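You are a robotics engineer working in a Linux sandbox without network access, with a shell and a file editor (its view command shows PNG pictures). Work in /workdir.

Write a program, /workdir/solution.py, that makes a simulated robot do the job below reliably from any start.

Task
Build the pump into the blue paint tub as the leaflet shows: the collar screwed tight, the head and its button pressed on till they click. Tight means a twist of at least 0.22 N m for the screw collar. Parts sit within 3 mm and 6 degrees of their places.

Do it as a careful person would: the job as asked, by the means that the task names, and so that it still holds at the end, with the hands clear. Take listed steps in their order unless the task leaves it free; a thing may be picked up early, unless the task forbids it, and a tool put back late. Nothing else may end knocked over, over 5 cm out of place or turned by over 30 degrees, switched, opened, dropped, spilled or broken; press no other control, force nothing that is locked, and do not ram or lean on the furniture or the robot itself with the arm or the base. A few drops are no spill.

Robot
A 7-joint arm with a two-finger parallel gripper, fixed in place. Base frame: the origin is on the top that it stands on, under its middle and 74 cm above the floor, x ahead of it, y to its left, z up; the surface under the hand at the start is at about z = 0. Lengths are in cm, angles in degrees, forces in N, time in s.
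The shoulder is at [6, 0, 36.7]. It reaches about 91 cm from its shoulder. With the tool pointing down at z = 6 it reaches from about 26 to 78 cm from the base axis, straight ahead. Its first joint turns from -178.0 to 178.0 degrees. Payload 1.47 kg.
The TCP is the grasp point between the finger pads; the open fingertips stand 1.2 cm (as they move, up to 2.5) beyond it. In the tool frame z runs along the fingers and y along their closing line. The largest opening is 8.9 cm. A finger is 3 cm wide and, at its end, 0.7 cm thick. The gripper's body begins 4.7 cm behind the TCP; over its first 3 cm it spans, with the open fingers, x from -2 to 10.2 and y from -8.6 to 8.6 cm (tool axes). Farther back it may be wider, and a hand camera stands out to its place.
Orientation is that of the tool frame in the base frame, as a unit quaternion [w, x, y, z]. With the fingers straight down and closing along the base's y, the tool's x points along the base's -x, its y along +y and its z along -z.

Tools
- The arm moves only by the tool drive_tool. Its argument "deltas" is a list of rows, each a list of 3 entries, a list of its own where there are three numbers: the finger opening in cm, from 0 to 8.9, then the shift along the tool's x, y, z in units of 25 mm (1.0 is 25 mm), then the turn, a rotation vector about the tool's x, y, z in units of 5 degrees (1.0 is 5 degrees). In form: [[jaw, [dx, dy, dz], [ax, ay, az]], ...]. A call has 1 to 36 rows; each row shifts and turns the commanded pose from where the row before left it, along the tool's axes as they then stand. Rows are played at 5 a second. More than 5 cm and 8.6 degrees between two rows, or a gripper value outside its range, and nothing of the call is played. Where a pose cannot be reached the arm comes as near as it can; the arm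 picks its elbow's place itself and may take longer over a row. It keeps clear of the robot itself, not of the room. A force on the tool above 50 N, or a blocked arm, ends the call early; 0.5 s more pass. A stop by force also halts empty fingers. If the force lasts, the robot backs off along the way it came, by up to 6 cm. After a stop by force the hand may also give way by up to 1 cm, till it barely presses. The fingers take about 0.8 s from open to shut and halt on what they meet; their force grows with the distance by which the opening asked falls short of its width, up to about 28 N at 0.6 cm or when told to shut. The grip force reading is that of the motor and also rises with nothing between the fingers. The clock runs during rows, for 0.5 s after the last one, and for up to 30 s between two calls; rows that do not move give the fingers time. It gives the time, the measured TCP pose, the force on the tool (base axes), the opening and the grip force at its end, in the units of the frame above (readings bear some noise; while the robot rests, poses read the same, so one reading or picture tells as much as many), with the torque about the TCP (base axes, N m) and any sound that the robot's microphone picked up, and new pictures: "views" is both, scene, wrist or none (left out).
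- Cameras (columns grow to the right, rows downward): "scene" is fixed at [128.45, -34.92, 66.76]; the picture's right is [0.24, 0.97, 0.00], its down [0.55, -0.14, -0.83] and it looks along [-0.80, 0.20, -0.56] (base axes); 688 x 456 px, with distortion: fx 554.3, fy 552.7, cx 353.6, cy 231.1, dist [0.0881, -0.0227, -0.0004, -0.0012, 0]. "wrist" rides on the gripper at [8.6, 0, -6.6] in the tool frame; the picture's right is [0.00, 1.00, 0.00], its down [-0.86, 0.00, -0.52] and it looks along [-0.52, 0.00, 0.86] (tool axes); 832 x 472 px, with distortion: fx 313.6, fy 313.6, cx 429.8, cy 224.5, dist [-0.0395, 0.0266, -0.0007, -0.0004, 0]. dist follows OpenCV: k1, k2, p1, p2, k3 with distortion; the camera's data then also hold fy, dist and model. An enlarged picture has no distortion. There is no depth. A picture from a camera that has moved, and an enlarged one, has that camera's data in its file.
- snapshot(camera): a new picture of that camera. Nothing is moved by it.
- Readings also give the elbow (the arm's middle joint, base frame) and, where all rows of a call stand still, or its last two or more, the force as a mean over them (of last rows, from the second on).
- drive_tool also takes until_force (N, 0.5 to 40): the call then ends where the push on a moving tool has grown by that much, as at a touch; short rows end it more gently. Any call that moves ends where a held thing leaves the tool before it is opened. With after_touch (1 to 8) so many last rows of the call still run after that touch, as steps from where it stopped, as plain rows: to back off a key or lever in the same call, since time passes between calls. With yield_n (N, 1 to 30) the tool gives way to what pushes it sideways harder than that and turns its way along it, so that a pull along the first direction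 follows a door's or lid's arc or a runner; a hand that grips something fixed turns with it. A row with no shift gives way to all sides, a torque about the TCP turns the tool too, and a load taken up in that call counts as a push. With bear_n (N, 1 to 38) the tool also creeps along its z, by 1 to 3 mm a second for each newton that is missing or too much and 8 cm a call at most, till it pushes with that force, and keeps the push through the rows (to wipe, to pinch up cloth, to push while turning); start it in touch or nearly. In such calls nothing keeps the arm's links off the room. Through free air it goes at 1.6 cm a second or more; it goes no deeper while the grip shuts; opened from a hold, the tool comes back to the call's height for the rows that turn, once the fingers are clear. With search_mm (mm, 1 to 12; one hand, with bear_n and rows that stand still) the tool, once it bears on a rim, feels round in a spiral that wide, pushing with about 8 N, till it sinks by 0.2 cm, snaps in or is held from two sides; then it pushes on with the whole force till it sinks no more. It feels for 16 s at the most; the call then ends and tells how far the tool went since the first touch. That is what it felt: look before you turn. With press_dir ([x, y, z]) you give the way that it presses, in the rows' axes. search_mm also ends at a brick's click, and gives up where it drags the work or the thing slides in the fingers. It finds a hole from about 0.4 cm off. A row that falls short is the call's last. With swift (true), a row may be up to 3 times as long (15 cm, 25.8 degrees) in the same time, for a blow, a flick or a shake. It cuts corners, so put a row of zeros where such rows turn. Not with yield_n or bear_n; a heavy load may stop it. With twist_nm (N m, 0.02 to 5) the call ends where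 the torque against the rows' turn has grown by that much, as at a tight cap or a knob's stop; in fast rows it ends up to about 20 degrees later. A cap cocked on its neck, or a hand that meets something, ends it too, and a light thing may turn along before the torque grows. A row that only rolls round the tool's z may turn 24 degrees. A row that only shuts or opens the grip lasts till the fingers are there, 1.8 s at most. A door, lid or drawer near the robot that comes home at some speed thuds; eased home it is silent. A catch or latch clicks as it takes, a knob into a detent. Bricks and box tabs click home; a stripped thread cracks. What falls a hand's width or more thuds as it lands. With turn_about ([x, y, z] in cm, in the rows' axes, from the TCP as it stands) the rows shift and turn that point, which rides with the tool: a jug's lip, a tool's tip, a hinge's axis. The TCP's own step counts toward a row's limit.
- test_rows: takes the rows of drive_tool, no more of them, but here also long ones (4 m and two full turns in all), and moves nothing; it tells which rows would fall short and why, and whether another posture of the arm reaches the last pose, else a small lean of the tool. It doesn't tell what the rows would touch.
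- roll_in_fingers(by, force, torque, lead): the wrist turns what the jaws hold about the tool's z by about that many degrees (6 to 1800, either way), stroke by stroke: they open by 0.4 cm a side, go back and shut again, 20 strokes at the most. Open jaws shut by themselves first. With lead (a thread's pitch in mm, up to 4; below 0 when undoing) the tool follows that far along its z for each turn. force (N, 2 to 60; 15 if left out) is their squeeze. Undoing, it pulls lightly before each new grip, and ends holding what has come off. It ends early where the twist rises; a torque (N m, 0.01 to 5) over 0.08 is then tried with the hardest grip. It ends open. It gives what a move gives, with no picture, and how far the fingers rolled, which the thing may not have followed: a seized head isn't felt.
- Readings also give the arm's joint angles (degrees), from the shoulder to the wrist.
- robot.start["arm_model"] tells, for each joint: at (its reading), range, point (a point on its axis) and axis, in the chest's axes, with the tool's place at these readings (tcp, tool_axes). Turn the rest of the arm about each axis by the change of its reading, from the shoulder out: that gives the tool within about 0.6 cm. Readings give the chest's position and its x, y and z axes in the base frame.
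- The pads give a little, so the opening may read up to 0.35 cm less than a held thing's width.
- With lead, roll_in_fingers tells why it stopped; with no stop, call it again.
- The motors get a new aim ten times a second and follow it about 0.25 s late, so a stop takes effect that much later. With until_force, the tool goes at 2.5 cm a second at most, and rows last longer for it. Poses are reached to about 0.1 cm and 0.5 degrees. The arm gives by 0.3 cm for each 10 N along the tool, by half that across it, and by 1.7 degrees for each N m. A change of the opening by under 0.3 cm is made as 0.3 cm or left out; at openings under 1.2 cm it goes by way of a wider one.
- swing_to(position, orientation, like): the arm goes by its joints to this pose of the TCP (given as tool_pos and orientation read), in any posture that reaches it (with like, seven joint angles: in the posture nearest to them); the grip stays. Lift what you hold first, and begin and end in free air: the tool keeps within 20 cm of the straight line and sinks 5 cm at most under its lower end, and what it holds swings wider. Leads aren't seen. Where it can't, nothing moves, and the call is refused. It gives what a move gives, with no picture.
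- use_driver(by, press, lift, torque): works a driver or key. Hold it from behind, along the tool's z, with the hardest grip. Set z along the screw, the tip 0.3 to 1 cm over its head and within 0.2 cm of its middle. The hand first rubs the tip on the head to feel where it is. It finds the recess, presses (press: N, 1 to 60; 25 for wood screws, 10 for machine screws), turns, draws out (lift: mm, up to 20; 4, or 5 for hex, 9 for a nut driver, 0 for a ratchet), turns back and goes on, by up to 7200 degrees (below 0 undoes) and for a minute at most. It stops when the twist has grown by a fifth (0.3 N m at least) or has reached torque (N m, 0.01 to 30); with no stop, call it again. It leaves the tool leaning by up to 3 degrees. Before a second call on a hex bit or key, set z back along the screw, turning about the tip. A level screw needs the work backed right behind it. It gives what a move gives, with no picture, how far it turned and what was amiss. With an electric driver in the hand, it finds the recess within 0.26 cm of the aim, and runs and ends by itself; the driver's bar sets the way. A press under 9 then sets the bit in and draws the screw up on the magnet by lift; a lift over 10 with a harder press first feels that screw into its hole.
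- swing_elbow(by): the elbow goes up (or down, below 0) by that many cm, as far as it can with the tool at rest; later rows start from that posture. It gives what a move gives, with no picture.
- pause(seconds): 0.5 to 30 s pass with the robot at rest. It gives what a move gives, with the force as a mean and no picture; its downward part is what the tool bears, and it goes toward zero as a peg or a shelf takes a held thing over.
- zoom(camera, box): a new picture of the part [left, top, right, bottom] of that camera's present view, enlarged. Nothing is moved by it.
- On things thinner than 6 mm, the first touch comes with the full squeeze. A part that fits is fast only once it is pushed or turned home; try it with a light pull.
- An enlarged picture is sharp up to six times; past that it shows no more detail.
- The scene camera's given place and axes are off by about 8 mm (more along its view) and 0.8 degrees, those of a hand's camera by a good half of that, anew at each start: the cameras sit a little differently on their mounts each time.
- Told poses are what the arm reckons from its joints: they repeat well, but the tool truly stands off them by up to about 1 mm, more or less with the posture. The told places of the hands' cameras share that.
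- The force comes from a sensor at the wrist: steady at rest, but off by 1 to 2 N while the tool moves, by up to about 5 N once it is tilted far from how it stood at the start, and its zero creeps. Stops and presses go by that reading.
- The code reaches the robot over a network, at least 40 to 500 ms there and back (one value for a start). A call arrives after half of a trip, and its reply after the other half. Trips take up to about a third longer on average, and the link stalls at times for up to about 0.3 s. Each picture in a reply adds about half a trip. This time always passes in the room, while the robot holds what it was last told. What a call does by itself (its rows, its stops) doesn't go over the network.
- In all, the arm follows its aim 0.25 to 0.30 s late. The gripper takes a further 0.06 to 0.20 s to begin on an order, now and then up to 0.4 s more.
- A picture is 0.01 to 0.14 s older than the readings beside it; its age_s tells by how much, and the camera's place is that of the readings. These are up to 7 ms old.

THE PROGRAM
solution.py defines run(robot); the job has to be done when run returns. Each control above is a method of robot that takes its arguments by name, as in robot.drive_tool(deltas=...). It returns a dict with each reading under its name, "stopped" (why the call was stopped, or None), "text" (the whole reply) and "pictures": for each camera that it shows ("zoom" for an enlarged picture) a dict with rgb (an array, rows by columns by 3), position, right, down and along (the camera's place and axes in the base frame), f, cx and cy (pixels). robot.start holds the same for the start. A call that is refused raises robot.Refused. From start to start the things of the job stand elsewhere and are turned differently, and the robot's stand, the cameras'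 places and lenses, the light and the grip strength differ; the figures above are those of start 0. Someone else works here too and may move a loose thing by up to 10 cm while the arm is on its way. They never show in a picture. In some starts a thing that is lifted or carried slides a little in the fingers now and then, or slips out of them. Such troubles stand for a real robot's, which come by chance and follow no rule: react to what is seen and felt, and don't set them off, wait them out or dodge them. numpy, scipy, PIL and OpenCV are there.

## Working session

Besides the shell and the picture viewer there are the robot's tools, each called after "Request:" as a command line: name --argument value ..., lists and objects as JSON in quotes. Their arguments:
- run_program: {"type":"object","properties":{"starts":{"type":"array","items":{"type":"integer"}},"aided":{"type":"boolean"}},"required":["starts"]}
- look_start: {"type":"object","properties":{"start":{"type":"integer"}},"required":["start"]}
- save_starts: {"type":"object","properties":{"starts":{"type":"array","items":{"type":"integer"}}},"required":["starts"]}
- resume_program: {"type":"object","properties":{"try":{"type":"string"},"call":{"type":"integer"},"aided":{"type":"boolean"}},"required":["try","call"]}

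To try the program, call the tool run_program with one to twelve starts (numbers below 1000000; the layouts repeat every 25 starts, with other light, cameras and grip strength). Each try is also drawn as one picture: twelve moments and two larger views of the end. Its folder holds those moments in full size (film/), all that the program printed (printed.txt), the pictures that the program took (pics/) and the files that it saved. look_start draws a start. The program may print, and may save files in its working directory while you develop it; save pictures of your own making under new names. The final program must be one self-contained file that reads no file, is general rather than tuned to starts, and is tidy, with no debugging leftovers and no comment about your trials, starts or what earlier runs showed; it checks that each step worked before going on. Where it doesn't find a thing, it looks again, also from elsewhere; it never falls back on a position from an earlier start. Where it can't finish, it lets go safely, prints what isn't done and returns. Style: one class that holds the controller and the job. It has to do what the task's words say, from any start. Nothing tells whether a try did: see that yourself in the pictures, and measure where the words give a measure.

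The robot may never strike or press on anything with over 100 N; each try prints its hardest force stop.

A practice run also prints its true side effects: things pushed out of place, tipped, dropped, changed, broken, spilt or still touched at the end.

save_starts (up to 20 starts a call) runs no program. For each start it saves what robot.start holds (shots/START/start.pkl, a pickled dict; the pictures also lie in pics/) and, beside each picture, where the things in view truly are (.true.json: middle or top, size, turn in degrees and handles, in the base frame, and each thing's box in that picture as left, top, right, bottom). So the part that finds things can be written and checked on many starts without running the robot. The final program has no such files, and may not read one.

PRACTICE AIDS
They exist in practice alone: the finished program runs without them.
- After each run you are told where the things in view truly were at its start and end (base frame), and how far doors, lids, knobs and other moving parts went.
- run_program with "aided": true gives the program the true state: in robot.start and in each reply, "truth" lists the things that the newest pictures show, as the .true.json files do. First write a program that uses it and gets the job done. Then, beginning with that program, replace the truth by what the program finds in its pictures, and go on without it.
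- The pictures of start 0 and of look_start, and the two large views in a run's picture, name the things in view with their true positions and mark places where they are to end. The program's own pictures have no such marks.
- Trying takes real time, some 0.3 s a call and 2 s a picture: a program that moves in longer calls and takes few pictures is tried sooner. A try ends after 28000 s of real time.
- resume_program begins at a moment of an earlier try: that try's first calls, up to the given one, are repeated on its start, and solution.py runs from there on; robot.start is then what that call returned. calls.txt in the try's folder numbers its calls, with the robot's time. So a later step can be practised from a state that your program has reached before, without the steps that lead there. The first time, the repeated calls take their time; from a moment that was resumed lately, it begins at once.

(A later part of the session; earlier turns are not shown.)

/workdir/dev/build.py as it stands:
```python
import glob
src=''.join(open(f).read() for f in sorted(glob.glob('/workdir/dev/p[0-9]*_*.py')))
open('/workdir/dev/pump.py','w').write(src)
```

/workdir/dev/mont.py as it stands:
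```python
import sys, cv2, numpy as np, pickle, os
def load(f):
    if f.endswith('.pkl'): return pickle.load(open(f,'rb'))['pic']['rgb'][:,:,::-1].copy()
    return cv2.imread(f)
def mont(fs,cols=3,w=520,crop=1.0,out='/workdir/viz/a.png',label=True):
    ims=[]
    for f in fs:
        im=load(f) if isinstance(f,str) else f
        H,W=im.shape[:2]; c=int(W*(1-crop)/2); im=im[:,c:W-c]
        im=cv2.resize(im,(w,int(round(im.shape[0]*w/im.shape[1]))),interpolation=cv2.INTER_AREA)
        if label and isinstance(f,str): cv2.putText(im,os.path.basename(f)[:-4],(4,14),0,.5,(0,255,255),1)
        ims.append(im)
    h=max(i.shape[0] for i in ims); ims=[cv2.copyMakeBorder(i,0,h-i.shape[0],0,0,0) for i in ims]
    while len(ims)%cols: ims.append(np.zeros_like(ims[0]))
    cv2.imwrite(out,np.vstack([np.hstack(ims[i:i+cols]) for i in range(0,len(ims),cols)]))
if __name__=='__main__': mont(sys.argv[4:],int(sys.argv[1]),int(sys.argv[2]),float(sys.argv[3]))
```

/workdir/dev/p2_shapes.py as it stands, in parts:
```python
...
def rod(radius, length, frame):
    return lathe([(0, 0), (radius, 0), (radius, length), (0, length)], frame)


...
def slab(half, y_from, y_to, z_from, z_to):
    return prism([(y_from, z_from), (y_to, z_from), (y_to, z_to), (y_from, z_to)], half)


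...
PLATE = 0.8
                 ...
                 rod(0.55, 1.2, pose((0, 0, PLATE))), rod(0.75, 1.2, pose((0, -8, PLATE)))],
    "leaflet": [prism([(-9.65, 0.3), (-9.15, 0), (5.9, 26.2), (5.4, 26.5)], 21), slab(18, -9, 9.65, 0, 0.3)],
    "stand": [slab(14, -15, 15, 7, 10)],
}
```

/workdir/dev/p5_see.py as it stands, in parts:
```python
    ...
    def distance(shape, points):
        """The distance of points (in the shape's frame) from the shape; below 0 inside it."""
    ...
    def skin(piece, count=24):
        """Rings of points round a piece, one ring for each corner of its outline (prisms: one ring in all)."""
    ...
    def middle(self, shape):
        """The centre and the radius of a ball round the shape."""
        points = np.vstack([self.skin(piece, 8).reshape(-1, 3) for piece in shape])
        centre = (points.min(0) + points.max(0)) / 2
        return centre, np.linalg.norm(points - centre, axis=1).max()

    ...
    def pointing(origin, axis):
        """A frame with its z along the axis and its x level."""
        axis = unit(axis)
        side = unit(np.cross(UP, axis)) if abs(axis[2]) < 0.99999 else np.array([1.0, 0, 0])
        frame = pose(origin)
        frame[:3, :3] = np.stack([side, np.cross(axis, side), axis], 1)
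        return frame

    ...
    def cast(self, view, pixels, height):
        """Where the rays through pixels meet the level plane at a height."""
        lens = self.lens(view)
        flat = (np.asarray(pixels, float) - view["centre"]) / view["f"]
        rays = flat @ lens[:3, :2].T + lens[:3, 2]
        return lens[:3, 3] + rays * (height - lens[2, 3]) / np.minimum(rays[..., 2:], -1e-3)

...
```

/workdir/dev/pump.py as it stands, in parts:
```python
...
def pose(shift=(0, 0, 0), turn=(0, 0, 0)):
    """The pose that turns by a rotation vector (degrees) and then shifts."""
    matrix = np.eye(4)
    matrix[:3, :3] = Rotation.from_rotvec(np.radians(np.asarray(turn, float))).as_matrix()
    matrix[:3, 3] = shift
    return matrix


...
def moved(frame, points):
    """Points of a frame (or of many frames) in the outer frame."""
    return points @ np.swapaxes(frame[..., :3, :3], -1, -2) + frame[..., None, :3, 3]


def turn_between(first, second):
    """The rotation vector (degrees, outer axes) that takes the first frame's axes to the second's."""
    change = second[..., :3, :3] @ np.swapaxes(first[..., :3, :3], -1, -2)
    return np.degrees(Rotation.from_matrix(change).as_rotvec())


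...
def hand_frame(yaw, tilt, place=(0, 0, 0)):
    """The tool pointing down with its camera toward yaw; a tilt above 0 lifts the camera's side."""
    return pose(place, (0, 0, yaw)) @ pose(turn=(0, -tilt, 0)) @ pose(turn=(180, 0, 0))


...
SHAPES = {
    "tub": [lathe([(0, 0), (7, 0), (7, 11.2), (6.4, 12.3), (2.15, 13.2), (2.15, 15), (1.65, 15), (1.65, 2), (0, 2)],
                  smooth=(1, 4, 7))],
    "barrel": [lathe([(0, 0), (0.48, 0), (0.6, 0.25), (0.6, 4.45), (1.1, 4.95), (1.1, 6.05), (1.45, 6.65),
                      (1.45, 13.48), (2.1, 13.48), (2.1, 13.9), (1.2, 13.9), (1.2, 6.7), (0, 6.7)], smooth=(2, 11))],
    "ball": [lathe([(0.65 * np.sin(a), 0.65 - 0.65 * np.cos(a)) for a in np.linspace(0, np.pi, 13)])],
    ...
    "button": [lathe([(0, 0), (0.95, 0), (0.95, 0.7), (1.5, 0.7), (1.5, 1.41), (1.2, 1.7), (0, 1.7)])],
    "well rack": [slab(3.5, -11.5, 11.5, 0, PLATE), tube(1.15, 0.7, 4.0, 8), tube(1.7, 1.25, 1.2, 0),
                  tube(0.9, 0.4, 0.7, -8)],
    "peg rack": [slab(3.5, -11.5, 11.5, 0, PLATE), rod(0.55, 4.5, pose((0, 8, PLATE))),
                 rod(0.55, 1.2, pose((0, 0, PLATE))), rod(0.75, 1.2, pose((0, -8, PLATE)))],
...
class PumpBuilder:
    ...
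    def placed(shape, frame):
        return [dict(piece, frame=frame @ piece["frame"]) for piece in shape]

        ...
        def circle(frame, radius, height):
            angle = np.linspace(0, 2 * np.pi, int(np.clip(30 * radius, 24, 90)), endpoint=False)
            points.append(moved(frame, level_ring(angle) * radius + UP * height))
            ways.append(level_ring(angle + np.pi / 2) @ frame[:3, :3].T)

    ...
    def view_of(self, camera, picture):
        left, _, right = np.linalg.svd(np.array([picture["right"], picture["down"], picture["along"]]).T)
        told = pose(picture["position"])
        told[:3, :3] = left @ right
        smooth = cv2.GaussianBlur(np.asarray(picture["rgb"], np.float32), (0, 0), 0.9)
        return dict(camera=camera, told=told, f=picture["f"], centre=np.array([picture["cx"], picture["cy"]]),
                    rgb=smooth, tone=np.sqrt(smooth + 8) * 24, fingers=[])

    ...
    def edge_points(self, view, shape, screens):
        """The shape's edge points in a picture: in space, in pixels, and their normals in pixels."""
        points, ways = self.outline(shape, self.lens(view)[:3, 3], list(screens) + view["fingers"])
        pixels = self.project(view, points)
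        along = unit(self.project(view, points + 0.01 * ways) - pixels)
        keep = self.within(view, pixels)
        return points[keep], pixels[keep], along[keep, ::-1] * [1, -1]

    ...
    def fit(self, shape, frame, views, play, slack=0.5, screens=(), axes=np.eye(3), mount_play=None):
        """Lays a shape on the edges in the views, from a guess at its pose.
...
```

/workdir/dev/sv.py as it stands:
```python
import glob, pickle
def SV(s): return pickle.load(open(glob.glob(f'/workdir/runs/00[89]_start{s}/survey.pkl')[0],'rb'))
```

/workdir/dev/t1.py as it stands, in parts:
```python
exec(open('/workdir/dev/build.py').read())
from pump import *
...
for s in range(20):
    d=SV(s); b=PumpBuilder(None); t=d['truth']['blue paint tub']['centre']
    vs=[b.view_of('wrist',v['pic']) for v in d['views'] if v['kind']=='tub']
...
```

```bash
cd /workdir/dev; python -c "import scipy,cv2,numpy; print(scipy.__version__,cv2.__version__,numpy.__version__)"; cat > ov.py <<'E'
exec(open('/workdir/dev/build.py').read())
from pump import *
from sv import SV
from mont import mont
import time,pickle
np.set_printoptions(precision=2,suppress=True,linewidth=160)
NAMES={'blue paint tub':'tub','pump barrel':'barrel','valve ball':'ball','pump spring':'spring','pump piston':'piston','guide bush':'bush','lock sleeve':'sleeve','screw collar':'collar','pump head':'head','blue button':'button','leaflet':'leaflet','well rack':'well rack','peg rack':'peg rack'}
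def tpose(t):
    n=NAMES[t['name']]; c=np.array(t['centre']); h=t['size'][2]
    if n=='head': return pose(c,(0,0,t['yaw']-90))@pose((-3.15,0,-1.6))
    if n=='ball': return pose(c-[0,0,.65])
    return pose(c,(0,0,t['yaw']))@pose(turn=(t['tilt'],0,0))@pose((0,0,-h/2))
def draw(b,v,shapes,k=1,col=(0,255,255)):
    im=np.ascontiguousarray(v['rgb'][:,:,::-1].clip(0,255).astype(np.uint8))
    if k!=1: im=cv2.resize(im,None,fx=k,fy=k,interpolation=cv2.INTER_CUBIC)
    for sh in shapes:
        _,px,_=b.edge_points(v,sh,[])
        for p in px: cv2.circle(im,tuple(np.round(((p+.5)*k-.5)*8).astype(int)),8,col,-1,cv2.LINE_AA,3)
    return im
E
cat > t2.py <<'E'
from ov import *
M=pickle.load(open('mounts.pkl','rb'))
ims=[]
for s in (2,0,10,5):
    d=SV(s); b=PumpBuilder(None); b.mounts['wrist']=M[s][0]
    T={NAMES[k]:tpose(t) for k,t in d['truth'].items() if k in NAMES}
    v=b.view_of('scene',d['views'][-1]['pic'])
    F,sup=b.fit(SHAPES['tub'],M[s][1],[v],[0,0,0,0,0,0],3.0,mount_play=[.8,.8,1.2,.6,.6,.6])
    print(sup,b.mounts['scene'][:3,3],turn_between(np.eye(4),b.mounts['scene']))
    T['stand']=pose()
    ims.append(draw(b,v,[b.placed(SHAPES[n],T[n]) for n in ('leaflet','stand','well rack','peg rack','head','tub')],1.3))
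mont(ims,2,894)
E
python t2.py
```

```text
1.16.1 4.12.0 2.3.5
0.7759901881217957 [-0.51 -0.07  0.63] [-0.54  0.05 -0.61]
0.7584611773490906 [ 0.39  0.02 -1.71] [-0.07  0.49 -0.33]
0.7159754037857056 [-0.53 -0.03 -0.81] [-1.   -0.16 -0.58]
0.7944965958595276 [-0.41 -0.09 -1.34] [ 0.34 -0.18 -0.54]
```

View /workdir/viz/a.png

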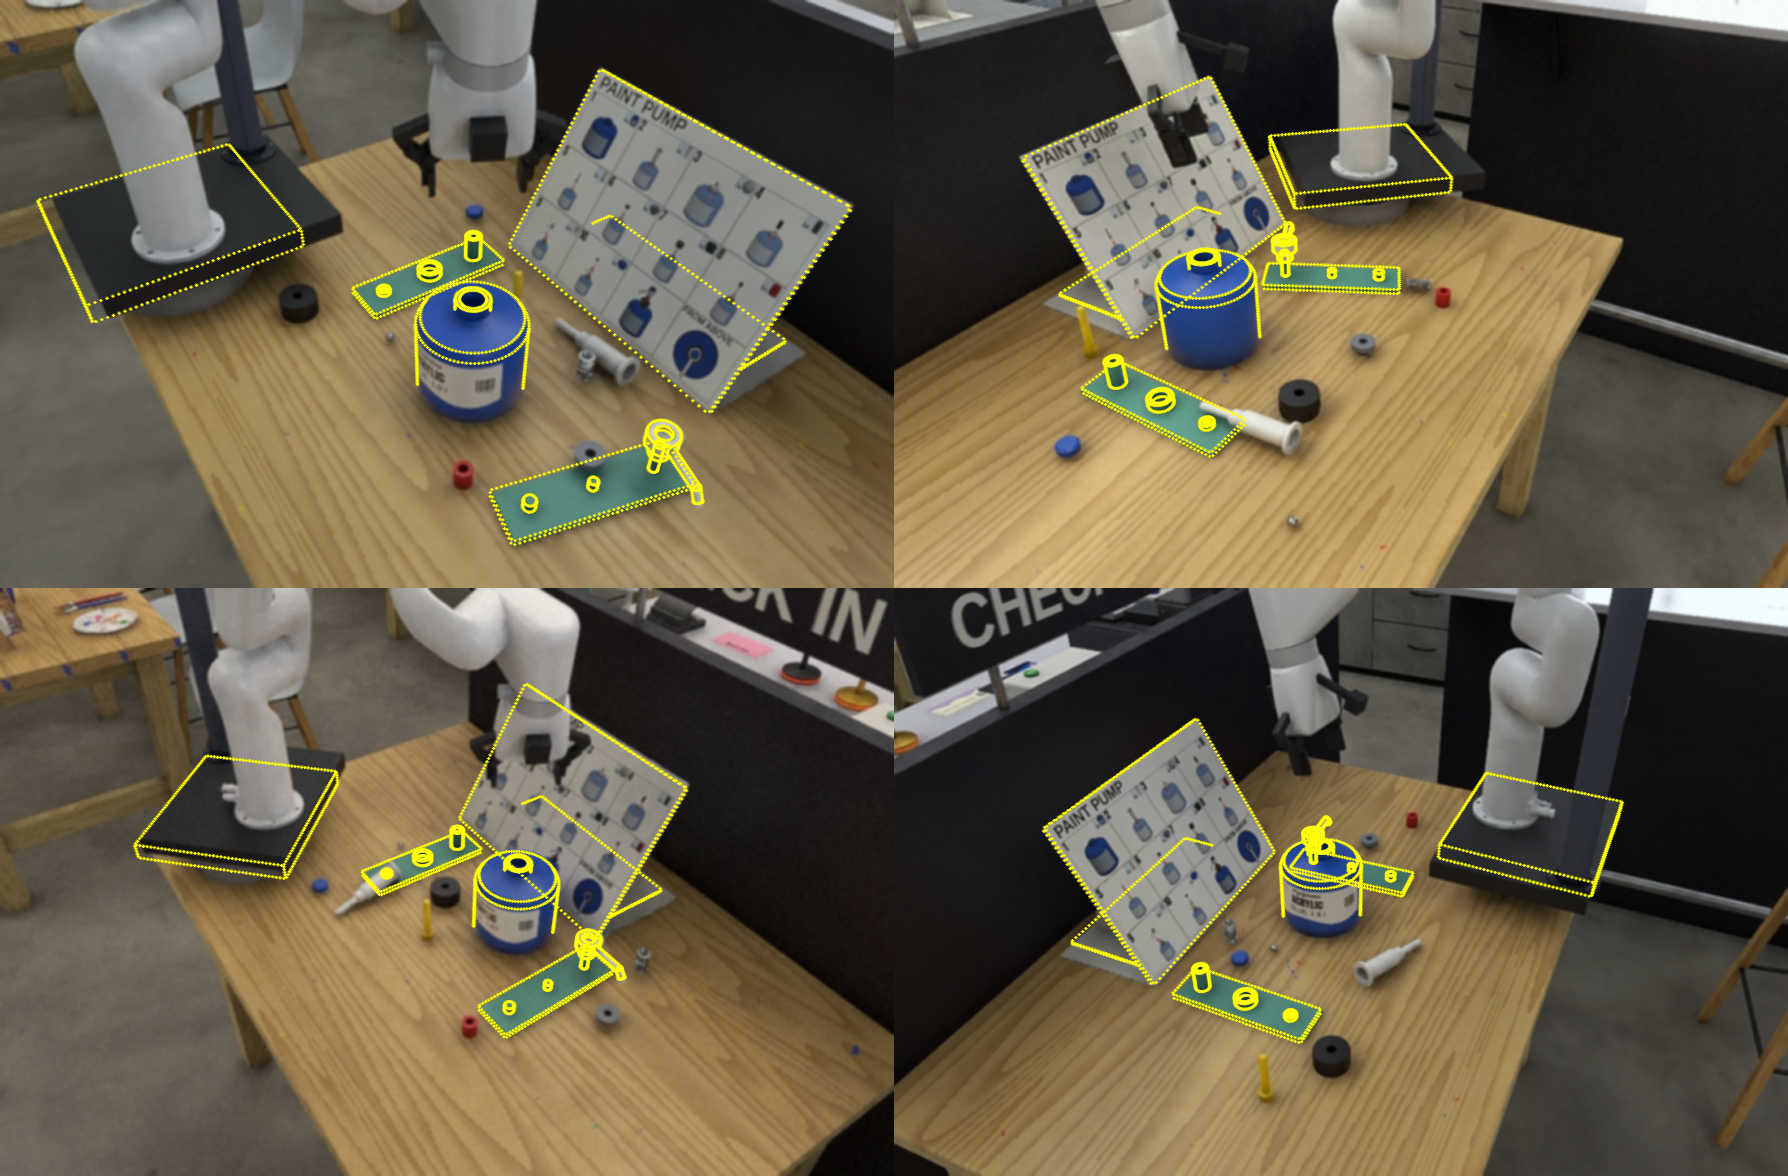

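```bash
cd /workdir/dev; python - <<'E'
import pickle
d=pickle.load(open('/workdir/shots/14/start.pkl','rb'))
for k,v in d.items():
    if k not in('pictures',): print(k,v)
print(d['pictures']['wrist'].keys())
E
python - <<'E'
import sys; sys.path.insert(0,'/workdir/dev')
from ov import *
M=pickle.load(open('/workdir/dev/mounts.pkl','rb'))
for s,px in ((2,[(341,217),(341,230),(92,305),(40,200),(247,152)]),):
    d=SV(s); b=PumpBuilder(None)
    v=b.view_of('scene',d['views'][-1]['pic'])
    F,sup=b.fit(SHAPES['tub'],M[s][1],[v],[0,0,0,0,0,0],3.0,mount_play=[.8,.8,1.2,.6,.6,.6])
    print(b.cast(v,np.array(px)/1.3,10))
E
```

```text
stopped None
text time_s: 0.0
tool_pos: [33.91, 36.26, 33.07]
orientation: [0.0, 0.0, 1.0, 0.0]
force: [0.0, 0.0, 0.0]
torque: [0.0, 0.0, 0.0]
gripper_width: 8.88
finger_force: 0.0
joint angles: [45.0, -2.4, 7.4, 119.0, 0.3, 63.3, -127.8]
elbow: [8.3, 3.31, 66.22]
chest position: [-0.0, -0.01, 36.69]
chest axes: [[1.0, -0.0004, 0.0], [0.0004, 1.0, 0.0], [0.0, 0.0, 1.0]]
time_s 0.0
tool_pos [33.91, 36.26, 33.07]
orientation [0.0, 0.0, 1.0, 0.0]
force [0.0, 0.0, 0.0]
torque [0.0, 0.0, 0.0]
gripper_width 8.88
finger_force 0.0
joint angles [45.0, -2.4, 7.4, 119.0, 0.3, 63.3, -127.8]
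elbow [8.3, 3.31, 66.22]
chest position [-0.0, -0.01, 36.69]
chest axes [[1.0, -0.0004, 0.0], [0.0004, 1.0, 0.0], [0.0, 0.0, 1.0]]
arm_model {'at': [44.99, -2.36, 7.37, 119.01, 0.32, 63.32, -127.79], 'range': [[-175.0, 175.0], [-116.0, 118.0], [-175.0, 175.0], [-3.0, 181.0], [-175.0, 175.0], [-95.0, 178.0], [-175.0, 175.0]], 'point': [[6.0, 0.0, 0.0], [6.0, 0.0, 0.0], [5.15, -0.85, 29.28], [8.35, 3.3, 29.49], [29.2, 30.26, 21.05], [29.2, 30.26, 21.05], [33.86, 36.27, 11.35]], 'axis': [[0.0, 0.0, 1.0], [-0.707, 0.7072, 0.0], [-0.0292, -0.0292, 0.9991], [-0.7918, 0.6108, -0.0053], [0.5477, 0.7061, -0.4488], [-0.7902, 0.6128, -0.0003], [0.0004, 0.0001, -1.0]], 'slides': [False, False, False, False, False, False, False], 'tcp': [33.87, 36.27, -3.63], 'tool_axes': [[-1.0, 0.0, -0.0004], [0.0, 1.0, 0.0001], [0.0004, 0.0001, -1.0]]}
dict_keys(['position', 'right', 'down', 'along', 'f', 'cx', 'cy', 'fy', 'dist', 'model', 'age_s', 'rgb'])
[[ 14.55  21.22  10.  ]
 [ 17.37  19.76  10.  ]
 [ 14.45 -14.29  10.  ]
 [-13.56 -14.64  10.  ]
 [ -9.78  16.62  10.  ]]
```

```bash
cd /workdir/dev; cat > p1_geo.py <<'E'


def unit(v):
    return v / np.maximum(np.linalg.norm(v, axis=-1, keepdims=True), 1e-12)


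def pose(shift=(0, 0, 0), turn=(0, 0, 0)):
    """The pose (or poses) that turns by a rotation vector (degrees) and then shifts."""
    shift, turn = np.broadcast_arrays(np.asarray(shift, float), np.asarray(turn, float))
    matrix = np.tile(np.eye(4), shift.shape[:-1] + (1, 1))
    matrix[..., :3, :3] = Rotation.from_rotvec(np.radians(turn).reshape(-1, 3)).as_matrix().reshape(*turn.shape, 3)
    matrix[..., :3, 3] = shift
    return matrix


def spin(angle):
    return pose(turn=np.multiply.outer(angle, UP))


def raised(frame, height):
    return pose(np.multiply.outer(height, UP)) @ frame


def moved(frame, points):
    """Points of a frame (or of many frames) in the outer frame."""
    return points @ np.swapaxes(frame[..., :3, :3], -1, -2) + frame[..., None, :3, 3]


def turn_between(first, second):
    """The rotation vector (degrees, outer axes) that takes the first frame's axes to the second's."""
    change = second[..., :3, :3] @ np.swapaxes(first[..., :3, :3], -1, -2)
    return np.degrees(Rotation.from_matrix(change).as_rotvec())


def heading(vector):
    return np.degrees(np.arctan2(vector[..., 1], vector[..., 0]))


def lean_of(frame):
    """The angle between a frame's z and the vertical."""
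    return np.degrees(np.arccos(np.clip(frame[..., 2, 2], -1, 1)))


def wrapped(angle):
    return (angle + 180) % 360 - 180


def level(angle):
    return np.stack([np.cos(np.radians(angle)), np.sin(np.radians(angle)), 0.0 * angle], -1)


def hand_frame(yaw, tilt, place=(0, 0, 0)):
    """The tool pointing down with its camera toward yaw; a tilt above 0 lifts the camera's side."""
    return pose(place) @ spin(yaw) @ pose(turn=np.multiply.outer(tilt, [0, -1, 0])) @ pose(turn=(180, 0, 0))


def fingertip(opening):
    """How far the fingertips stand beyond the TCP."""
    return np.sqrt(30.25 - (opening / 2 - 0.9) ** 2) - 2.99
E
python - <<'E'
s=open('/workdir/dev/p2_shapes.py').read()
s=s.replace('slab(18, -9, 9.65, 0, 0.3)]','slab(21, -9, 9.65, 0, 0.3)]')
s=s.replace('''    "stand": [slab(14, -15, 15, 7, 10)],
}
''','''    "wall": [slab(150, 9.65, 60, -1, 150)],
    "stand": [slab(14.5, -15, 21.5, 7, 10), rod(12, 7, pose()), rod(3.5, 90, pose((-10, 16.6, 10)))],
}
STEPS = ("barrel", "ball", "spring", "piston", "bush", "collar", "sleeve", "head", "button")
# For each part: its width where it is gripped, the heights between which it has that width, and the heights
# between which the fingers have to stay for it to go into its place.
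GRIPS = {
    "barrel": (2.9, (6.65, 13.48), (8.0, 13.3)),
    "ball": (1.3, (0.55, 0.75), (0.0, 99)),
    "spring": (2.04, (0, 3.92), (1.6, 99)),
    "piston": (1.2, (1.45, 8.35), (4.0, 99)),
    "bush": (3.7, (1.2, 2.0), (0.8, 99)),
    "collar": (5.4, (0, 3.0), (0.8, 99)),
    "sleeve": (2.4, (0, 2.6), (0.5, 99)),
    "head": (3.8, (1.8, 3.6), (1.0, 99)),
    "button": (3.0, (0.7, 1.41), (0.5, 99)),
}
''')
open('/workdir/dev/p2_shapes.py','w').write(s)
E
cat > p3_class.py <<'E'


class Setback(Exception):
    """A step went wrong in a way that a new look and a new attempt may mend."""


class PumpBuilder:
    """Finds the parts, moves the arm and builds the pump."""

    def __init__(self, robot):
        self.robot = robot
        self.mounts = {"wrist": pose(), "scene": pose()}
        self.things = {"stand": pose()}
        self.held = None
        self.hold = pose()
        self.model = {key: np.array(value, float) for key, value in robot.start["arm_model"].items()}
        self.chest = pose(robot.start["chest position"])
        self.note(robot.start)
        self.opening = min(self.reading["gripper_width"], 8.9)
E
cat > p4_arm.py <<'E'

    # The arm's geometry

    def chain(self, angles):
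        """For sets of joint angles: the tool's pose, and a point on each joint's axis and that axis."""
        frame = np.tile(self.chest, (len(angles), 1, 1))
        points, axes = [], []
        for point, axis, change in zip(self.model["point"], unit(self.model["axis"]), (angles - self.model["at"]).T):
            points.append(frame[:, :3, :3] @ point + frame[:, :3, 3])
            axes.append(frame[:, :3, :3] @ axis)
            frame = frame @ pose(point, np.outer(change, axis)) @ pose(-point)
        tool = pose(self.model["tcp"])
        tool[:3, :3] = Rotation.from_matrix(self.model["tool_axes"].T).as_matrix()
        return frame @ tool, np.stack(points, 1), np.stack(axes, 1)

    def postures(self, frames, seed=None):
        """Joint angles for tool poses, with the elbow up, and for each a cost that is infinite if out of reach."""
        low, high = (self.model["range"] + [8, -8]).T
        low[3], low[5] = 34, 12
        if seed is None:
            swivel = heading(frames[:, :3, 3] - 25 * frames[:, :3, 2] - self.model["point"][0])
            rest = np.linalg.inv(spin(swivel) @ pose(turn=(0, 110, 0))) @ frames @ spin(180)
            seed = np.c_[swivel, np.tile([20, 0, 90], (len(frames), 1)), heading(rest[:, :3, 2]), lean_of(rest),
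                         heading(rest[:, 2, :3] * [-1, 1, 1])]
        angles = np.broadcast_to(seed, (len(frames), 7)).astype(float)
        for _ in range(14):
            tool, points, axes = self.chain(angles)
            miss = np.c_[frames[:, :3, 3] - tool[:, :3, 3], 0.4 * turn_between(tool, frames)]
            effect = np.concatenate([np.radians(np.cross(axes, tool[:, None, :3, 3] - points)), 0.4 * axes], 2)
            back = np.clip(angles, low, high) - angles
            stiffness = np.where(back != 0, 1.0, 2e-4)
            stiffness[:, 2], back[:, 2] = 2e-4, -angles[:, 2]
            system = effect @ np.swapaxes(effect, 1, 2) + stiffness[:, None] * np.eye(7)
            step = np.linalg.solve(system, effect @ miss[..., None] + (stiffness * back)[..., None])[..., 0]
            angles = angles + step / np.maximum(1, abs(step).max(1, keepdims=True) / 25)
        reached = (np.linalg.norm(miss, axis=1) < 0.3) & np.all((angles > low - 3) & (angles < high + 3), 1)
        strain = (np.maximum(0, 1 - np.minimum(angles - low, high - angles) / 25) ** 2).sum(1)
        strain += (angles[:, 2] / 40) ** 2 + 0.3 * (angles[:, 4] / 90) ** 2 + 0.2 * (angles[:, 6] / 180) ** 2
        return angles, np.where(reached, strain, np.inf)

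    @staticmethod
    def hand_spheres(opening):
        """Spheres (x, y, z, radius in the tool frame) that fill the fingers, the gripper and its camera."""
        tip, half = fingertip(opening), opening / 2
        pivot, root = np.array([3.5, -9.1]), np.array([half + 2.6, tip - 6.1])
        knuckle = pivot + 0.6 * (root - pivot) + 1.2 * unit(root - pivot)[::-1] * [1, -1]
        side = [(x, half + 0.35, tip - 0.35, 0.35) for x in (-1.15, -0.4, 0.4, 1.15)]
        side += [(x, half + 0.65, tip - back, 0.65) for x in (-0.85, 0, 0.85) for back in (1.2, 2.2, 3.2)]
        side += [(0, half + 1.6, tip - 4.7, 1.6), (0, *root, 1.9), (0, *knuckle, 2.0), (0, 3, -7.8, 3.0),
                 (0, 1.7, -11.5, 4.3), (-4.2, 1, -10.6, 2.7), (0, 4.5, -17, 3.5)]
        body = [(0, 0, -7.4, 2.7), (9.4, 0, -7.8, 2.9), (6, 0, -11, 2.4), (0, 0, -17, 5.2), (0, 0, -24, 6)]
        return np.vstack([side, np.array(side) * [1, -1, 1, 1], body])

    def shape_of(self, name):
        return self.placed(SHAPES[name], self.things[name])

    def room(self, centres, radii, skip=(), things=None):
        """For each set of spheres, the least gap to the table and the things on it (8 cm at the most)."""
        gap = np.minimum(centres[..., 2] - radii, 8.0)
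        for name, frame in (things or self.things).items():
            if name not in skip and name != self.held:
                centre, size = self.middle(SHAPES[name])
                local = (centres - frame[:3, 3]) @ frame[:3, :3]
                near = np.linalg.norm(local - centre, axis=-1) - size - radii < gap
                reach = np.broadcast_to(radii, gap.shape)[near] + (0.4 if name in ("leaflet", "wall", "stand") else 0)
                gap[near] = np.minimum(gap[near], self.distance(SHAPES[name], local[near]) - reach)
        return gap.min(-1)

    def hand_room(self, frames, opening, skip=(), things=None):
        spheres = self.hand_spheres(opening)
        return self.room(moved(frames, spheres[:, :3]), spheres[:, 3], skip, things)

    def arm_room(self, angles):
        points = self.chain(angles)[1]
        centres = [points[:, 3], points[:, 6]] + [points[:, 3] + k * (points[:, 4] - points[:, 3]) for k in (0.3, 0.6, 0.8, 1)]
        return self.room(np.stack(centres, 1), 7.0, skip=("stand",))

    def part_room(self, name, frames, skip=()):
        """The gap between a part at these poses and all else."""
        rings = [self.skin(piece, 8) for piece in SHAPES[name]]
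        points = np.vstack([np.vstack([ring, (ring[1:] + ring[:-1]) / 2]).reshape(-1, 3) for ring in rings])
        return self.room(moved(frames, points), 0.0, (name, *skip))

    def path_room(self, angles):
        frames = self.chain(angles)[0]
        gap = np.minimum(self.hand_room(frames, self.opening), self.arm_room(angles))
        return np.minimum(gap, self.part_room(self.held, frames @ self.hold)) if self.held else gap

    # Moving

    def note(self, reply):
        self.reading = reply
        self.angles = np.array(reply["joint angles"], float)
        self.tool = pose(reply["tool_pos"])
        self.tool[:3, :3] = Rotation.from_quat(np.roll(reply["orientation"], -1)).as_matrix()
        return reply

    def rows_to(self, target, speed):
        shift, turn = target[:3, 3] - self.tool[:3, 3], turn_between(self.tool, target)
        count = int(np.ceil(max(np.linalg.norm(shift) / (speed / 5), np.linalg.norm(turn) / 6, 0.1)))
        axes = (pose(turn=np.outer(np.arange(count) / count, turn)) @ self.tool)[:, :3, :3]
        return [[self.opening, (shift @ now / count / 2.5).tolist(), (turn @ now / count / 5).tolist()] for now in axes]

    def glide(self, target, speed=10, **stops):
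        """Moves the tool in a straight line at a speed (cm/s); tells whether something stopped it."""
        rows = self.rows_to(target, speed)
        for first in range(0, len(rows), 36):
            if self.note(self.robot.drive_tool(deltas=rows[first:first + 36], **stops))["stopped"]:
                return True
        return False

    def settle(self, target):
        """Takes up what is left between the tool and a pose."""
        for _ in range(3):
            off = np.linalg.norm(target[:3, 3] - self.tool[:3, 3]), np.linalg.norm(turn_between(self.tool, target))
            if off[0] < 0.04 and off[1] < 0.3 or self.glide(target):
                return

    def set_fingers(self, opening):
        self.opening = float(np.clip(opening, 0, 8.9))
        self.note(self.robot.drive_tool(deltas=[[self.opening, [0, 0, 0], [0, 0, 0]]] * 2))

    def route(self, goal):
        """Postures on a clear way to a posture: straight by the joints, or with the arm raised in between."""
        def lifted(angles, by):
            return angles + by * np.array([0, -1, 0, 0, 0, np.cos(np.radians(angles[4])), 0])

        ends = self.path_room(np.array([self.angles, goal])) - 0.2
        tips = self.chain(np.array([self.angles, goal]))[0][:, :3, 3]
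        for first, second in sorted(itertools.product((0, 10, 22, 38), repeat=2), key=sum):
            stops = [lifted(angles, by) for angles, by in ((self.angles, first), (goal, second)) if by] + [goal]
            path = np.vstack([np.linspace(a, b, int(abs(b - a).max() / 2.5) + 3)
                              for a, b in zip([self.angles] + stops, stops)])
            apart = np.linalg.norm(self.chain(path)[0][:, None, :3, 3] - tips, axis=2)
            if np.all(self.path_room(path) > np.minimum(2.5, (ends + 0.1 * apart).min(1))):
                return stops
        return None

    def travel(self, target, goal):
        """Swings the arm through free air to a pose, in the posture goal."""
        stops = self.route(goal)
        if stops is None:
            raise Setback("no clear way for the arm")
        legs = [np.linspace(a, b, int(abs(b - a)[:6].max() / 70) + 2)[1:] for a, b in zip([self.angles] + stops, stops)]
        path = np.vstack(legs)
        for angles, frame in zip(path, [*self.chain(path)[0][:-1], target]):
            turn = np.roll(Rotation.from_matrix(frame[:3, :3]).as_quat(), 1)
            try:
                self.note(self.robot.swing_to(position=frame[:3, 3].tolist(), orientation=turn.tolist(),
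                                              like=angles.tolist()))
            except self.robot.Refused as refusal:
                raise Setback(f"the arm refused a move ({refusal})") from refusal
            if self.reading["stopped"]:
                raise Setback(f"the arm was stopped on its way ({self.reading['stopped']})")
E
cat > p6_plan.py <<'E'

    # Planning grips

    @staticmethod
    def pad_places(name, lean, limits):
        """For a lean of the tool on a part: places of the tool in the part's frame, and how well each grips."""
        width, (bottom, top), _ = GRIPS[name]
        tip, turn = fingertip(width), hand_frame(0, lean)[:3, :3]
        out, up = np.meshgrid(np.arange(-1.5, 1.51, 0.1), np.arange(bottom - 1.5, top + 1.5, 0.05))
        places = np.c_[out.ravel(), 0 * out.ravel(), up.ravel()] - turn[:, 2] * (tip - 1)
        line = np.outer(np.linspace(bottom, top, 15), UP)
        x, _, z = np.moveaxis((line - places[:, None]) @ turn, 2, 0)
        inset = np.minimum(1.5 - abs(x), 1.85 - abs(z - tip + 2))
        contact = (np.clip(inset, 0, 0.5) / 0.5).mean(1) * (top - bottom)
        merit = contact / min(top - bottom, 2.2)
        merit = np.minimum(merit, 0.9 + 0.1 * merit) + 0.03 * inset.max(1).clip(0, 1.5)
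        corners = places[:, None] + np.array([[-1.5, 0, tip], [1.5, 0, tip], [-1.5, 0, -2], [1.5, 0, -2]]) @ turn.T
        rim = np.stack([(np.array([side, 0, limits[1]]) - places) @ turn for side in np.linspace(-1.6, 1.6, 5)], 1)
        clear = ~np.any((abs(rim[..., 0]) < 1.5) & (rim[..., 2] < tip), 1) | (limits[1] > 50)
        good = (corners[..., 2].min(1) >= limits[0]) & clear & (merit > 0.25)
        merit += 0.01 * places[:, 2] * (1 if limits[1] < 50 else -1)
        return places[good], corners[good], merit[good]

    def grips(self, name, leans, limits):
        """Ways to grip a part where it lies: the tool in the part's frame, the lean and the merit."""
        part, found = self.things[name], []
        for lean in leans:
            places, corners, merit = self.pad_places(name, lean, limits)
            for angle in np.arange(0, 360, 15):
                around = part @ spin(angle)
                if not len(places) or abs(around[2, 1]) > 0.2 or (around @ hand_frame(0, lean))[2, 2] > -0.4:
                    continue
                lowest = (corners @ around[2, :3]).min(1) + around[2, 3]
                options = [np.where(lowest > floor + 0.15, merit, -1) for floor in (0, PLATE)]
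                for best in {option.argmax() for option in options if option.max() > 0}:
                    found.append((spin(angle) @ hand_frame(0, lean, places[best]), lean, merit[best]))
        return [np.array(column) for column in zip(*found)]

    def rate(self, frames, opening, rise, skip=(), things=None):
        """For tool poses that are entered from rise above: the posture up there, and a cost (infinite if unfit)."""
        gap = np.min([self.hand_room(raised(frames, rise * k), opening, skip, things) for k in (0, 0.1, 0.25, 0.5, 1)], 0)
        cost = np.where(gap > 0.1, 0.25 / (gap.clip(0.1, 1.5)), np.inf)
        angles, free = np.zeros((len(frames), 7)), np.isfinite(cost)
        if free.any():
            below, strain = self.postures(frames[free])
            angles[free], more = self.postures(raised(frames[free], rise), below)
            clear = np.minimum(self.arm_room(below), self.arm_room(angles[free])) > 0.5
            cost[free] += np.where(clear, np.maximum(strain, more), np.inf)
        return angles, cost
E
cat > t3.py <<'E'
from ov import *
class R: pass
for s in range(20):
    r=R(); r.start=pickle.load(open(f'/workdir/shots/{s}/start.pkl','rb'))
    b=PumpBuilder(r); d=SV(s)
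    for k,t in d['truth'].items():
        if k in NAMES:
            n=NAMES[k]; F=tpose(t)
            b.things[n]=F if n not in STEPS or n=='head' else b.pointing(F[:3,3],F[:3,2])
    b.things['wall']=b.things['leaflet']
    out=[]; t0=time.time()
    for n in STEPS:
        g=b.grips(n,np.arange(-60,91,10),GRIPS[n][2])
        if not g: out.append(n+' NOGRIP'); continue
        G,lean,merit=g
        best=None
        for gap in (1.6,.8):
            q,c=b.rate(b.things[n]@G,GRIPS[n][0]+gap,6)
            c=c+3*(1.1-merit)+(lean/50)**2*(n!='barrel')
            i=c.argmin()
            if best is None or c[i]+.3<best[0]: best=(c[i],lean[i],merit[i],gap)
        out.append('%s c%.1f l%d m%.2f%s'%(n[:3],*best[:3],'' if best[3]>1 else '*'))
        del b.things[n]
    print(s,' | '.join(out),round(time.time()-t0,1))
E
python t3.py
```

```text
0 bar c0.3 l80 m1.15 | bal c2.8 l20 m0.51 | spr c5.8 l80 m0.71 | pis c0.9 l-20 m1.02 | bus c1.2 l-10 m0.83 | col c1.2 l0 m0.83 | sle c1.8 l-20 m0.68 | hea c0.8 l-20 m0.99 | but c2.4 l20 m0.47 2.3
1 bar cinf l-60 m1.17 | bal c2.8 l-20 m0.51 | spr c3.1 l40 m0.82 | pis c0.9 l-20 m1.02 | bus c1.0 l0 m0.87 | col c1.4 l-10 m0.77 | sle c1.4 l0 m0.78 | hea c0.7 l10 m1.00 | but c2.4 l-20 m0.47 2.4
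2 bar cinf l-60 m1.17 | bal c3.1 l-30 m0.49 | spr c1.0 l0 m0.88 | pis c0.9 l-20 m1.02 | bus c1.0 l0 m0.87 | col c2.2 l-30 m0.74 | sle c1.6 l-10 m0.71 | hea c0.7 l10 m1.00 | but c1.9 l-10 m0.58 2.3
3 bar cinf l-60 m1.17 | bal c2.4 l0 m0.79 | spr c1.8 l30 m0.80 | pis c0.9 l-20 m1.02 | bus c1.0 l0 m0.87 | col c1.4 l-10 m0.77 | sle c1.7 l-10 m0.71 | hea c0.6 l10 m1.00 | but c1.6 l0 m0.70 2.5
4 bar c0.9 l80 m1.15 | bal c2.8 l-20 m0.51 | spr c1.2 l0 m0.88 | pis c0.9 l-20 m1.02 | bus c1.6 l-20 m0.75 | col c1.6 l-20 m0.73 | sle c1.8 l20 m0.68 | hea c0.6 l0 m1.01 | but c1.9 l0 m0.70 2.4
5 bar c0.4 l60 m1.17 | bal c2.5 l-10 m0.65 | spr c1.0 l0 m0.88 | pis c0.9 l20 m1.02 | bus c1.7 l-30 m0.76 | col c1.1 l0 m0.83 | sle c2.0 l-30 m0.69 | hea c0.8 l-10 m1.00 | but c1.6 l0 m0.70 2.5
6 bar c0.2 l80 m1.15 | bal c2.7 l-20 m0.51 | spr c1.0 l0 m0.88 | pis c0.9 l-20 m1.02 | bus c1.2 l-10 m0.83 | col c2.2 l-40 m0.77 | sle c1.4 l0 m0.78 | hea c1.2 l30 m1.00 | but c2.4 l-20 m0.47 2.5
7 bar cinf l-60 m1.17 | bal c2.7 l-20 m0.51 | spr c1.2 l-10 m0.82 | pis c0.9 l-20 m1.02 | bus c1.0 l0 m0.87 | col c1.6 l-20 m0.73 | sle c1.6 l10 m0.71 | hea c0.6 l0 m1.01 | but c2.5 l-20 m0.47 2.6
8 bar c0.5 l60 m1.18 | bal c3.0 l-30 m0.49 | spr c1.0 l0 m0.88 | pis c0.9 l-20 m1.02 | bus c1.6 l20 m0.75 | col c1.6 l-20 m0.73 | sle c2.0 l-20 m0.68 | hea c0.6 l10 m1.00 | but c1.9 l-10 m0.58 2.5
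9 bar cinf l-60 m1.17 | bal c2.7 l-20 m0.51 | spr c1.0 l0 m0.88 | pis c0.9 l-20 m1.02 | bus c1.6 l20 m0.75 | col c1.6 l-20 m0.73 | sle c2.6 l30 m0.69 | hea c0.6 l0 m1.01 | but c2.1 l-10 m0.58 2.4
10 bar c1.1 l60 m1.16 | bal c3.0 l-30 m0.49 | spr c1.2 l10 m0.82 | pis c0.9 l-20 m1.02 | bus c1.2 l10 m0.83 | col c2.2 l-20 m0.73 | sle c1.4 l0 m0.78 | hea c0.6 l0 m1.01 | but c3.3 l-30 m0.48 2.5
11 bar cinf l-60 m1.17 | bal c2.5 l-10 m0.65 | spr c1.0 l0 m0.88 | pis c0.9 l-20 m1.02 | bus c1.9 l30 m0.76 | col c1.6 l-10 m0.77 | sle c1.8 l-10 m0.71 | hea c0.6 l10 m1.00 | but c2.0 l-10 m0.58 2.5
12 bar c0.6 l50 m1.14 | bal c3.0 l-30 m0.49 | spr c1.2 l-10 m0.82 | pis c0.9 l-20 m1.02 | bus c2.0 l30 m0.76 | col c1.5 l-10 m0.77 | sle c2.3 l30 m0.69 | hea c0.6 l0 m1.01 | but c2.7 l-30 m0.48 2.5
13 bar cinf l-60 m1.17 | bal c2.5 l-10 m0.65 | spr c1.2 l-10 m0.82 | pis c1.2 l-10 m1.02 | bus c1.2 l-10 m0.83 | col c1.6 l-20 m0.73 | sle c1.4 l0 m0.78 | hea c0.6 l0 m1.01 | but c3.2 l-30 m0.48 2.5
14 bar c0.3 l80 m1.15 | bal c2.7 l-20 m0.51 | spr c1.0 l0 m0.88 | pis c0.9 l-20 m1.02 | bus c1.2 l-10 m0.83 | col c1.6 l-20 m0.73 | sle c1.7 l-20 m0.68 | hea c0.6 l0 m1.01 | but c2.0 l-10 m0.58 2.5
15 bar c2.7 l50 m0.97 | bal c2.8 l-30 m0.65 | spr c1.6 l-20 m0.79 | pis c1.1 l-30 m1.03 | bus c1.4 l-10 m0.83 | col c1.4 l-10 m0.77 | sle c1.5 l0 m0.78 | hea c0.6 l0 m1.01 | but c2.4 l-20 m0.47 2.8
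16 bar c0.6 l50 m1.14 | bal c2.7 l-20 m0.51 | spr c1.2 l-10 m0.82 | pis c0.9 l-20 m1.02 | bus c1.2 l10 m0.83 | col c1.6 l-20 m0.73 | sle c1.4 l0 m0.78 | hea c0.6 l0 m1.01 | but c2.5 l-20 m0.47 2.7
17 bar cinf l-60 m1.17 | bal c2.5 l-10 m0.65 | spr c1.0 l0 m0.88 | pis c0.9 l-20 m1.02 | bus c1.2 l-10 m0.83 | col c1.5 l-10 m0.77 | sle c1.7 l-10 m0.71 | hea c0.6 l10 m1.00 | but c2.2 l-10 m0.58 2.6
18 bar cinf l-60 m1.17 | bal c2.8 l-20 m0.51 | spr c1.1 l0 m0.88 | pis c0.9 l-20 m1.02 | bus c1.1 l0 m0.87 | col c1.6 l-20 m0.73 | sle c1.8 l20 m0.68 | hea c0.6 l10 m1.00 | but c2.6 l-30 m0.48 2.5
19 bar c1.7 l90 m1.17 | bal c2.8 l-20 m0.51 | spr cinf l-60 m0.84 | pis c0.9 l-20 m1.02 | bus c1.2 l10 m0.83 | col c2.7 l-30 m0.74 | sle c1.5 l0 m0.78 | hea c0.6 l0 m1.01 | but c2.5 l-20 m0.47 2.8
```

```bash
cd /workdir/dev; cat > t4.py <<'E'
from ov import *
class R: pass
def setup(s):
    r=R(); r.start=pickle.load(open(f'/workdir/shots/{s}/start.pkl','rb'))
    b=PumpBuilder(r); d=SV(s)
    for k,t in d['truth'].items():
        if k in NAMES:
            n=NAMES[k]; F=tpose(t)
            b.things[n]=F if n not in STEPS or n=='head' else b.pointing(F[:3,3],F[:3,2])
    b.things['wall']=b.things['leaflet']
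    return b
if __name__=='__main__':
  for s,n in ((13,'barrel'),(9,'barrel'),(17,'barrel'),(14,'piston')):
    b=setup(s)
    G,lean,merit=b.grips(n,np.arange(-20,91,10) if n=='barrel' else [0,10,20],GRIPS[n][2])
    F=b.things[n]@G; op=GRIPS[n][0]+1.6
    q,st=b.postures(F)
    for i in range(len(G))[::1 if n=='barrel' else 12]:
        sp=b.hand_spheres(op); c=moved(F[i],sp[:,:3])
        g={k:round(float((b.distance(b.shape_of(k),c)-sp[:,3]).min()),2) for k in b.things}
        print(s,lean[i],merit[i].round(2),G[i][:3,3],F[i][:3,3],q[i].round(),st[i].round(2),'table',(c[:,2]-sp[:,3]).min().round(2),{k:v for k,v in g.items() if v<1})
E
python t4.py
```

```text
13 40 0.45 [ 0.    1.95 11.29] [57.36 28.45  3.82] [ 42.  75.  -0.  50. -33.  88. -39.] 0.18 table -0.21 {'barrel': 0.72, 'leaflet': -6.05, 'wall': 0.94}
13 40 0.77 [ 0.    1.55 10.89] [57.37 28.08  3.39] [ 42.  75.  -0.  51. -33.  87. -38.] 0.15 table -0.64 {'barrel': 0.8, 'leaflet': -6.15}
13 50 0.47 [ 0.    2.04 11.45] [57.35 28.61  3.92] [ 39.  65.  -0.  66. -28.  74. -39.] 0.04 table 1.28 {'barrel': 0.8, 'leaflet': -2.5}
13 50 1.14 [ 0.    1.24 11.  ] [57.36 28.23  3.08] [ 39.  66.  -0.  66. -29.  73. -38.] 0.04 table 0.44 {'barrel': 0.8, 'leaflet': -2.59}
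13 60 0.58 [ 0.    1.98 11.54] [57.35 28.7   3.88] [ 36.  58.  -0.  77. -23.  61. -41.] 0.03 table 1.24 {'barrel': 0.8, 'leaflet': -1.91}
13 60 1.17 [ 0.    1.18 11.29] [57.35 28.52  3.06] [ 36.  59.  -0.  77. -24.  61. -41.] 0.03 table 0.42 {'barrel': 0.75, 'leaflet': -2.16}
13 70 0.79 [ 0.    1.89 11.76] [57.34 28.92  3.8 ] [ 33.  53.  -0.  86. -17.  50. -47.] 0.02 table 1.23 {'barrel': 0.72, 'leaflet': -1.71}
13 70 1.16 [ 0.    1.09 11.36] [57.35 28.59  2.97] [ 33.  54.  -0.  86. -17.  49. -47.] 0.02 table 0.4 {'barrel': 0.75, 'leaflet': -1.58}
13 80 1.15 [ 0.    1.66 11.71] [57.34 28.89  3.57] [ 30.  50.  -0.  94.  -7.  39. -56.] 0.02 table 1.13 {'barrel': 0.7, 'leaflet': -2.93}
13 80 1.17 [ 0.    0.86 11.61] [57.34 28.86  2.76] [ 30.  51.  -0.  93.  -7.  38. -56.] 0.02 table 0.33 {'barrel': 0.65, 'leaflet': -3.07}
13 90 1.14 [ 0.    1.68 11.8 ] [57.34 28.98  3.6 ] [ 28.  48.   0.  99.   9.  31. -71.] 0.09 table 1.16 {'barrel': 0.38, 'leaflet': -1.0}
13 90 1.17 [ 0.    0.88 11.55] [57.34 28.8   2.78] [ 28.  49.   0.  99.   9.  30. -71.] 0.1 table 0.35 {'barrel': 0.69, 'leaflet': -1.25}
9 40 0.45 [ 0.    1.95 11.29] [39.29 18.24  3.82] [ 44.  42.  -0. 114. -32.  64. -17.] 0.04 table -0.21 {'tub': -3.83, 'barrel': 0.72}
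9 40 0.77 [ 0.    1.55 10.89] [39.26 17.88  3.39] [ 44.  43.  -0. 115. -32.  63. -17.] 0.04 table -0.64 {'tub': -3.45, 'barrel': 0.8}
9 50 0.47 [ 0.    2.04 11.45] [39.3  18.4   3.92] [ 41.  36.  -0. 122. -31.  52. -19.] 0.04 table 1.28 {'tub': -3.98, 'barrel': 0.8}
9 50 1.14 [ 0.    1.24 11.  ] [39.27 18.02  3.08] [ 40.  37.  -0. 123. -32.  51. -19.] 0.04 table 0.44 {'tub': -3.63, 'barrel': 0.8}
9 60 0.58 [ 0.    1.98 11.54] [39.31 18.49  3.88] [ 37.  31.  -0. 130. -30.  40. -23.] 0.04 table 1.24 {'tub': -3.72, 'barrel': 0.8}
9 60 1.17 [ 0.    1.18 11.29] [39.29 18.31  3.06] [ 36.  32.  -0. 130. -31.  39. -22.] 0.04 table 0.42 {'tub': -3.55, 'barrel': 0.75}
9 70 0.79 [ 0.    1.89 11.76] [39.32 18.71  3.8 ] [ 33.  28.  -0. 136. -27.  28. -29.] 0.17 table 1.23 {'tub': -3.25, 'barrel': 0.72}
9 70 1.16 [ 0.    1.09 11.36] [39.3  18.38  2.97] [ 32.  29.  -0. 136. -28.  26. -28.] 0.22 table 0.4 {'tub': -2.89, 'barrel': 0.75}
9 80 1.15 [ 0.    1.66 11.71] [39.32 18.68  3.57] [ 30.  26.  -1. 142. -15.  15. -42.] 0.82 table 1.13 {'tub': -2.14, 'barrel': 0.7}
9 80 1.17 [ 0.    0.86 11.61] [39.32 18.65  2.76] [ 30.  28.  -1. 142. -16.  14. -41.] 0.9 table 0.33 {'tub': -2.1, 'barrel': 0.65}
9 90 1.14 [ 0.    1.68 11.8 ] [39.33 18.77  3.6 ] [  48.   27.  -13.  143.   53.   12. -101.] 1.27 table 1.16 {'tub': -0.88, 'barrel': 0.38}
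9 90 1.17 [ 0.    0.88 11.55] [39.31 18.59  2.78] [  49.   29.  -13.  142.   58.   12. -105.] 1.3 table 0.35 {'tub': -0.7, 'barrel': 0.69}
17 40 0.45 [ 0.    1.95 11.29] [19.36 11.32  3.82] [  86.   24.    0.  172. -106.   47.   22.] 1.33 table -0.21 {'stand': -3.66, 'barrel': 0.72}
17 40 0.77 [ 0.    1.55 10.89] [19.72 11.3   3.39] [  84.   26.    0.  171. -108.   48.   23.] 1.29 table -0.64 {'stand': -3.44, 'barrel': 0.8}
17 50 0.47 [ 0.    2.04 11.45] [19.2  11.33  3.92] [  88.   18.  -15.  173. -120.   35.   19.] 1.69 table 1.28 {'stand': -2.91, 'barrel': 0.8}
17 50 1.14 [ 0.    1.24 11.  ] [19.58 11.31  3.08] [  69.   20.    0.  173. -123.   40.   18.] 1.53 table 0.44 {'stand': -3.75, 'barrel': 0.8}
17 60 0.58 [ 0.    1.98 11.54] [19.11 11.33  3.88] [  53.   12.   -0.  173. -132.   28.    9.] 1.77 table 1.24 {'stand': -2.87, 'barrel': 0.8}
17 60 1.17 [ 0.    1.18 11.29] [19.28 11.32  3.06] [  54.   16.    0.  172. -134.   30.   12.] 1.65 table 0.42 {'stand': -2.05, 'barrel': 0.75}
17 70 0.79 [ 0.    1.89 11.76] [18.88 11.34  3.8 ] [  41.   13.   -0.  169. -141.   16.    5.] 2.12 table 1.23 {'stand': -3.99, 'barrel': 0.72}
17 70 1.16 [ 0.    1.09 11.36] [19.21 11.32  2.97] [  42.   16.   -0.  167. -144.   18.    8.] 1.98 table 0.4 {'stand': -3.97, 'barrel': 0.75}
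17 80 1.15 [ 0.    1.66 11.71] [18.91 11.34  3.57] [ -27.   11.   49.  172. -117.   12.  -39.] inf table 1.13 {'stand': -2.38, 'barrel': 0.7}
17 80 1.17 [ 0.    0.86 11.61] [18.94 11.34  2.76] [   9.   20.   16.  165. -136.   11.  -16.] 2.35 table 0.33 {'stand': -3.19, 'barrel': 0.65}
17 90 1.14 [ 0.    1.68 11.8 ] [18.82 11.35  3.6 ] [  78.    8.  -24.  173.   45.   12. -167.] inf table 1.16 {'stand': -0.71, 'barrel': 0.38}
17 90 1.17 [ 0.    0.88 11.55] [19.   11.34  2.78] [  74.    9.  -21.  173.   44.   11. -167.] inf table 0.35 {'stand': -1.53, 'barrel': 0.69}
14 0 1.02 [0.  0.  6.5] [50.4  11.3   6.55] [ 14.  28.   0. 130.   0.  22.  14.] 0.37 table 4.06 {'piston': 0.31}
14 0 1.02 [-0.  -0.   6.5] [50.4  11.3   6.55] [  14.   28.    0.  130.    0.   22. -166.] 1.44 table 4.06 {'tub': -0.95, 'piston': 0.31}
14 10 1.02 [-0.06  0.    6.73] [50.34 11.3   6.78] [ -8.  28.  17. 135. -48.  12.  53.] 1.28 table 4.12 {'tub': 0.82, 'piston': 0.37}
14 10 1.02 [ 0.06 -0.    6.73] [50.46 11.3   6.78] [   9.   31.    4.  121.    0.   38. -167.] 1.18 table 4.12 {'tub': 0.86, 'piston': 0.37}
14 20 1.02 [-0.21  0.    6.96] [50.19 11.3   7.01] [-16.  30.  23. 133. -96.  12.  97.] 1.73 table 4.26 {'tub': -0.33, 'piston': 0.52}
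14 20 1.02 [ 0.21 -0.    6.96] [50.61 11.3   7.01] [   5.   37.    8.  110.   -1.   53. -167.] 1.21 table 4.26 {'piston': 0.52}
```

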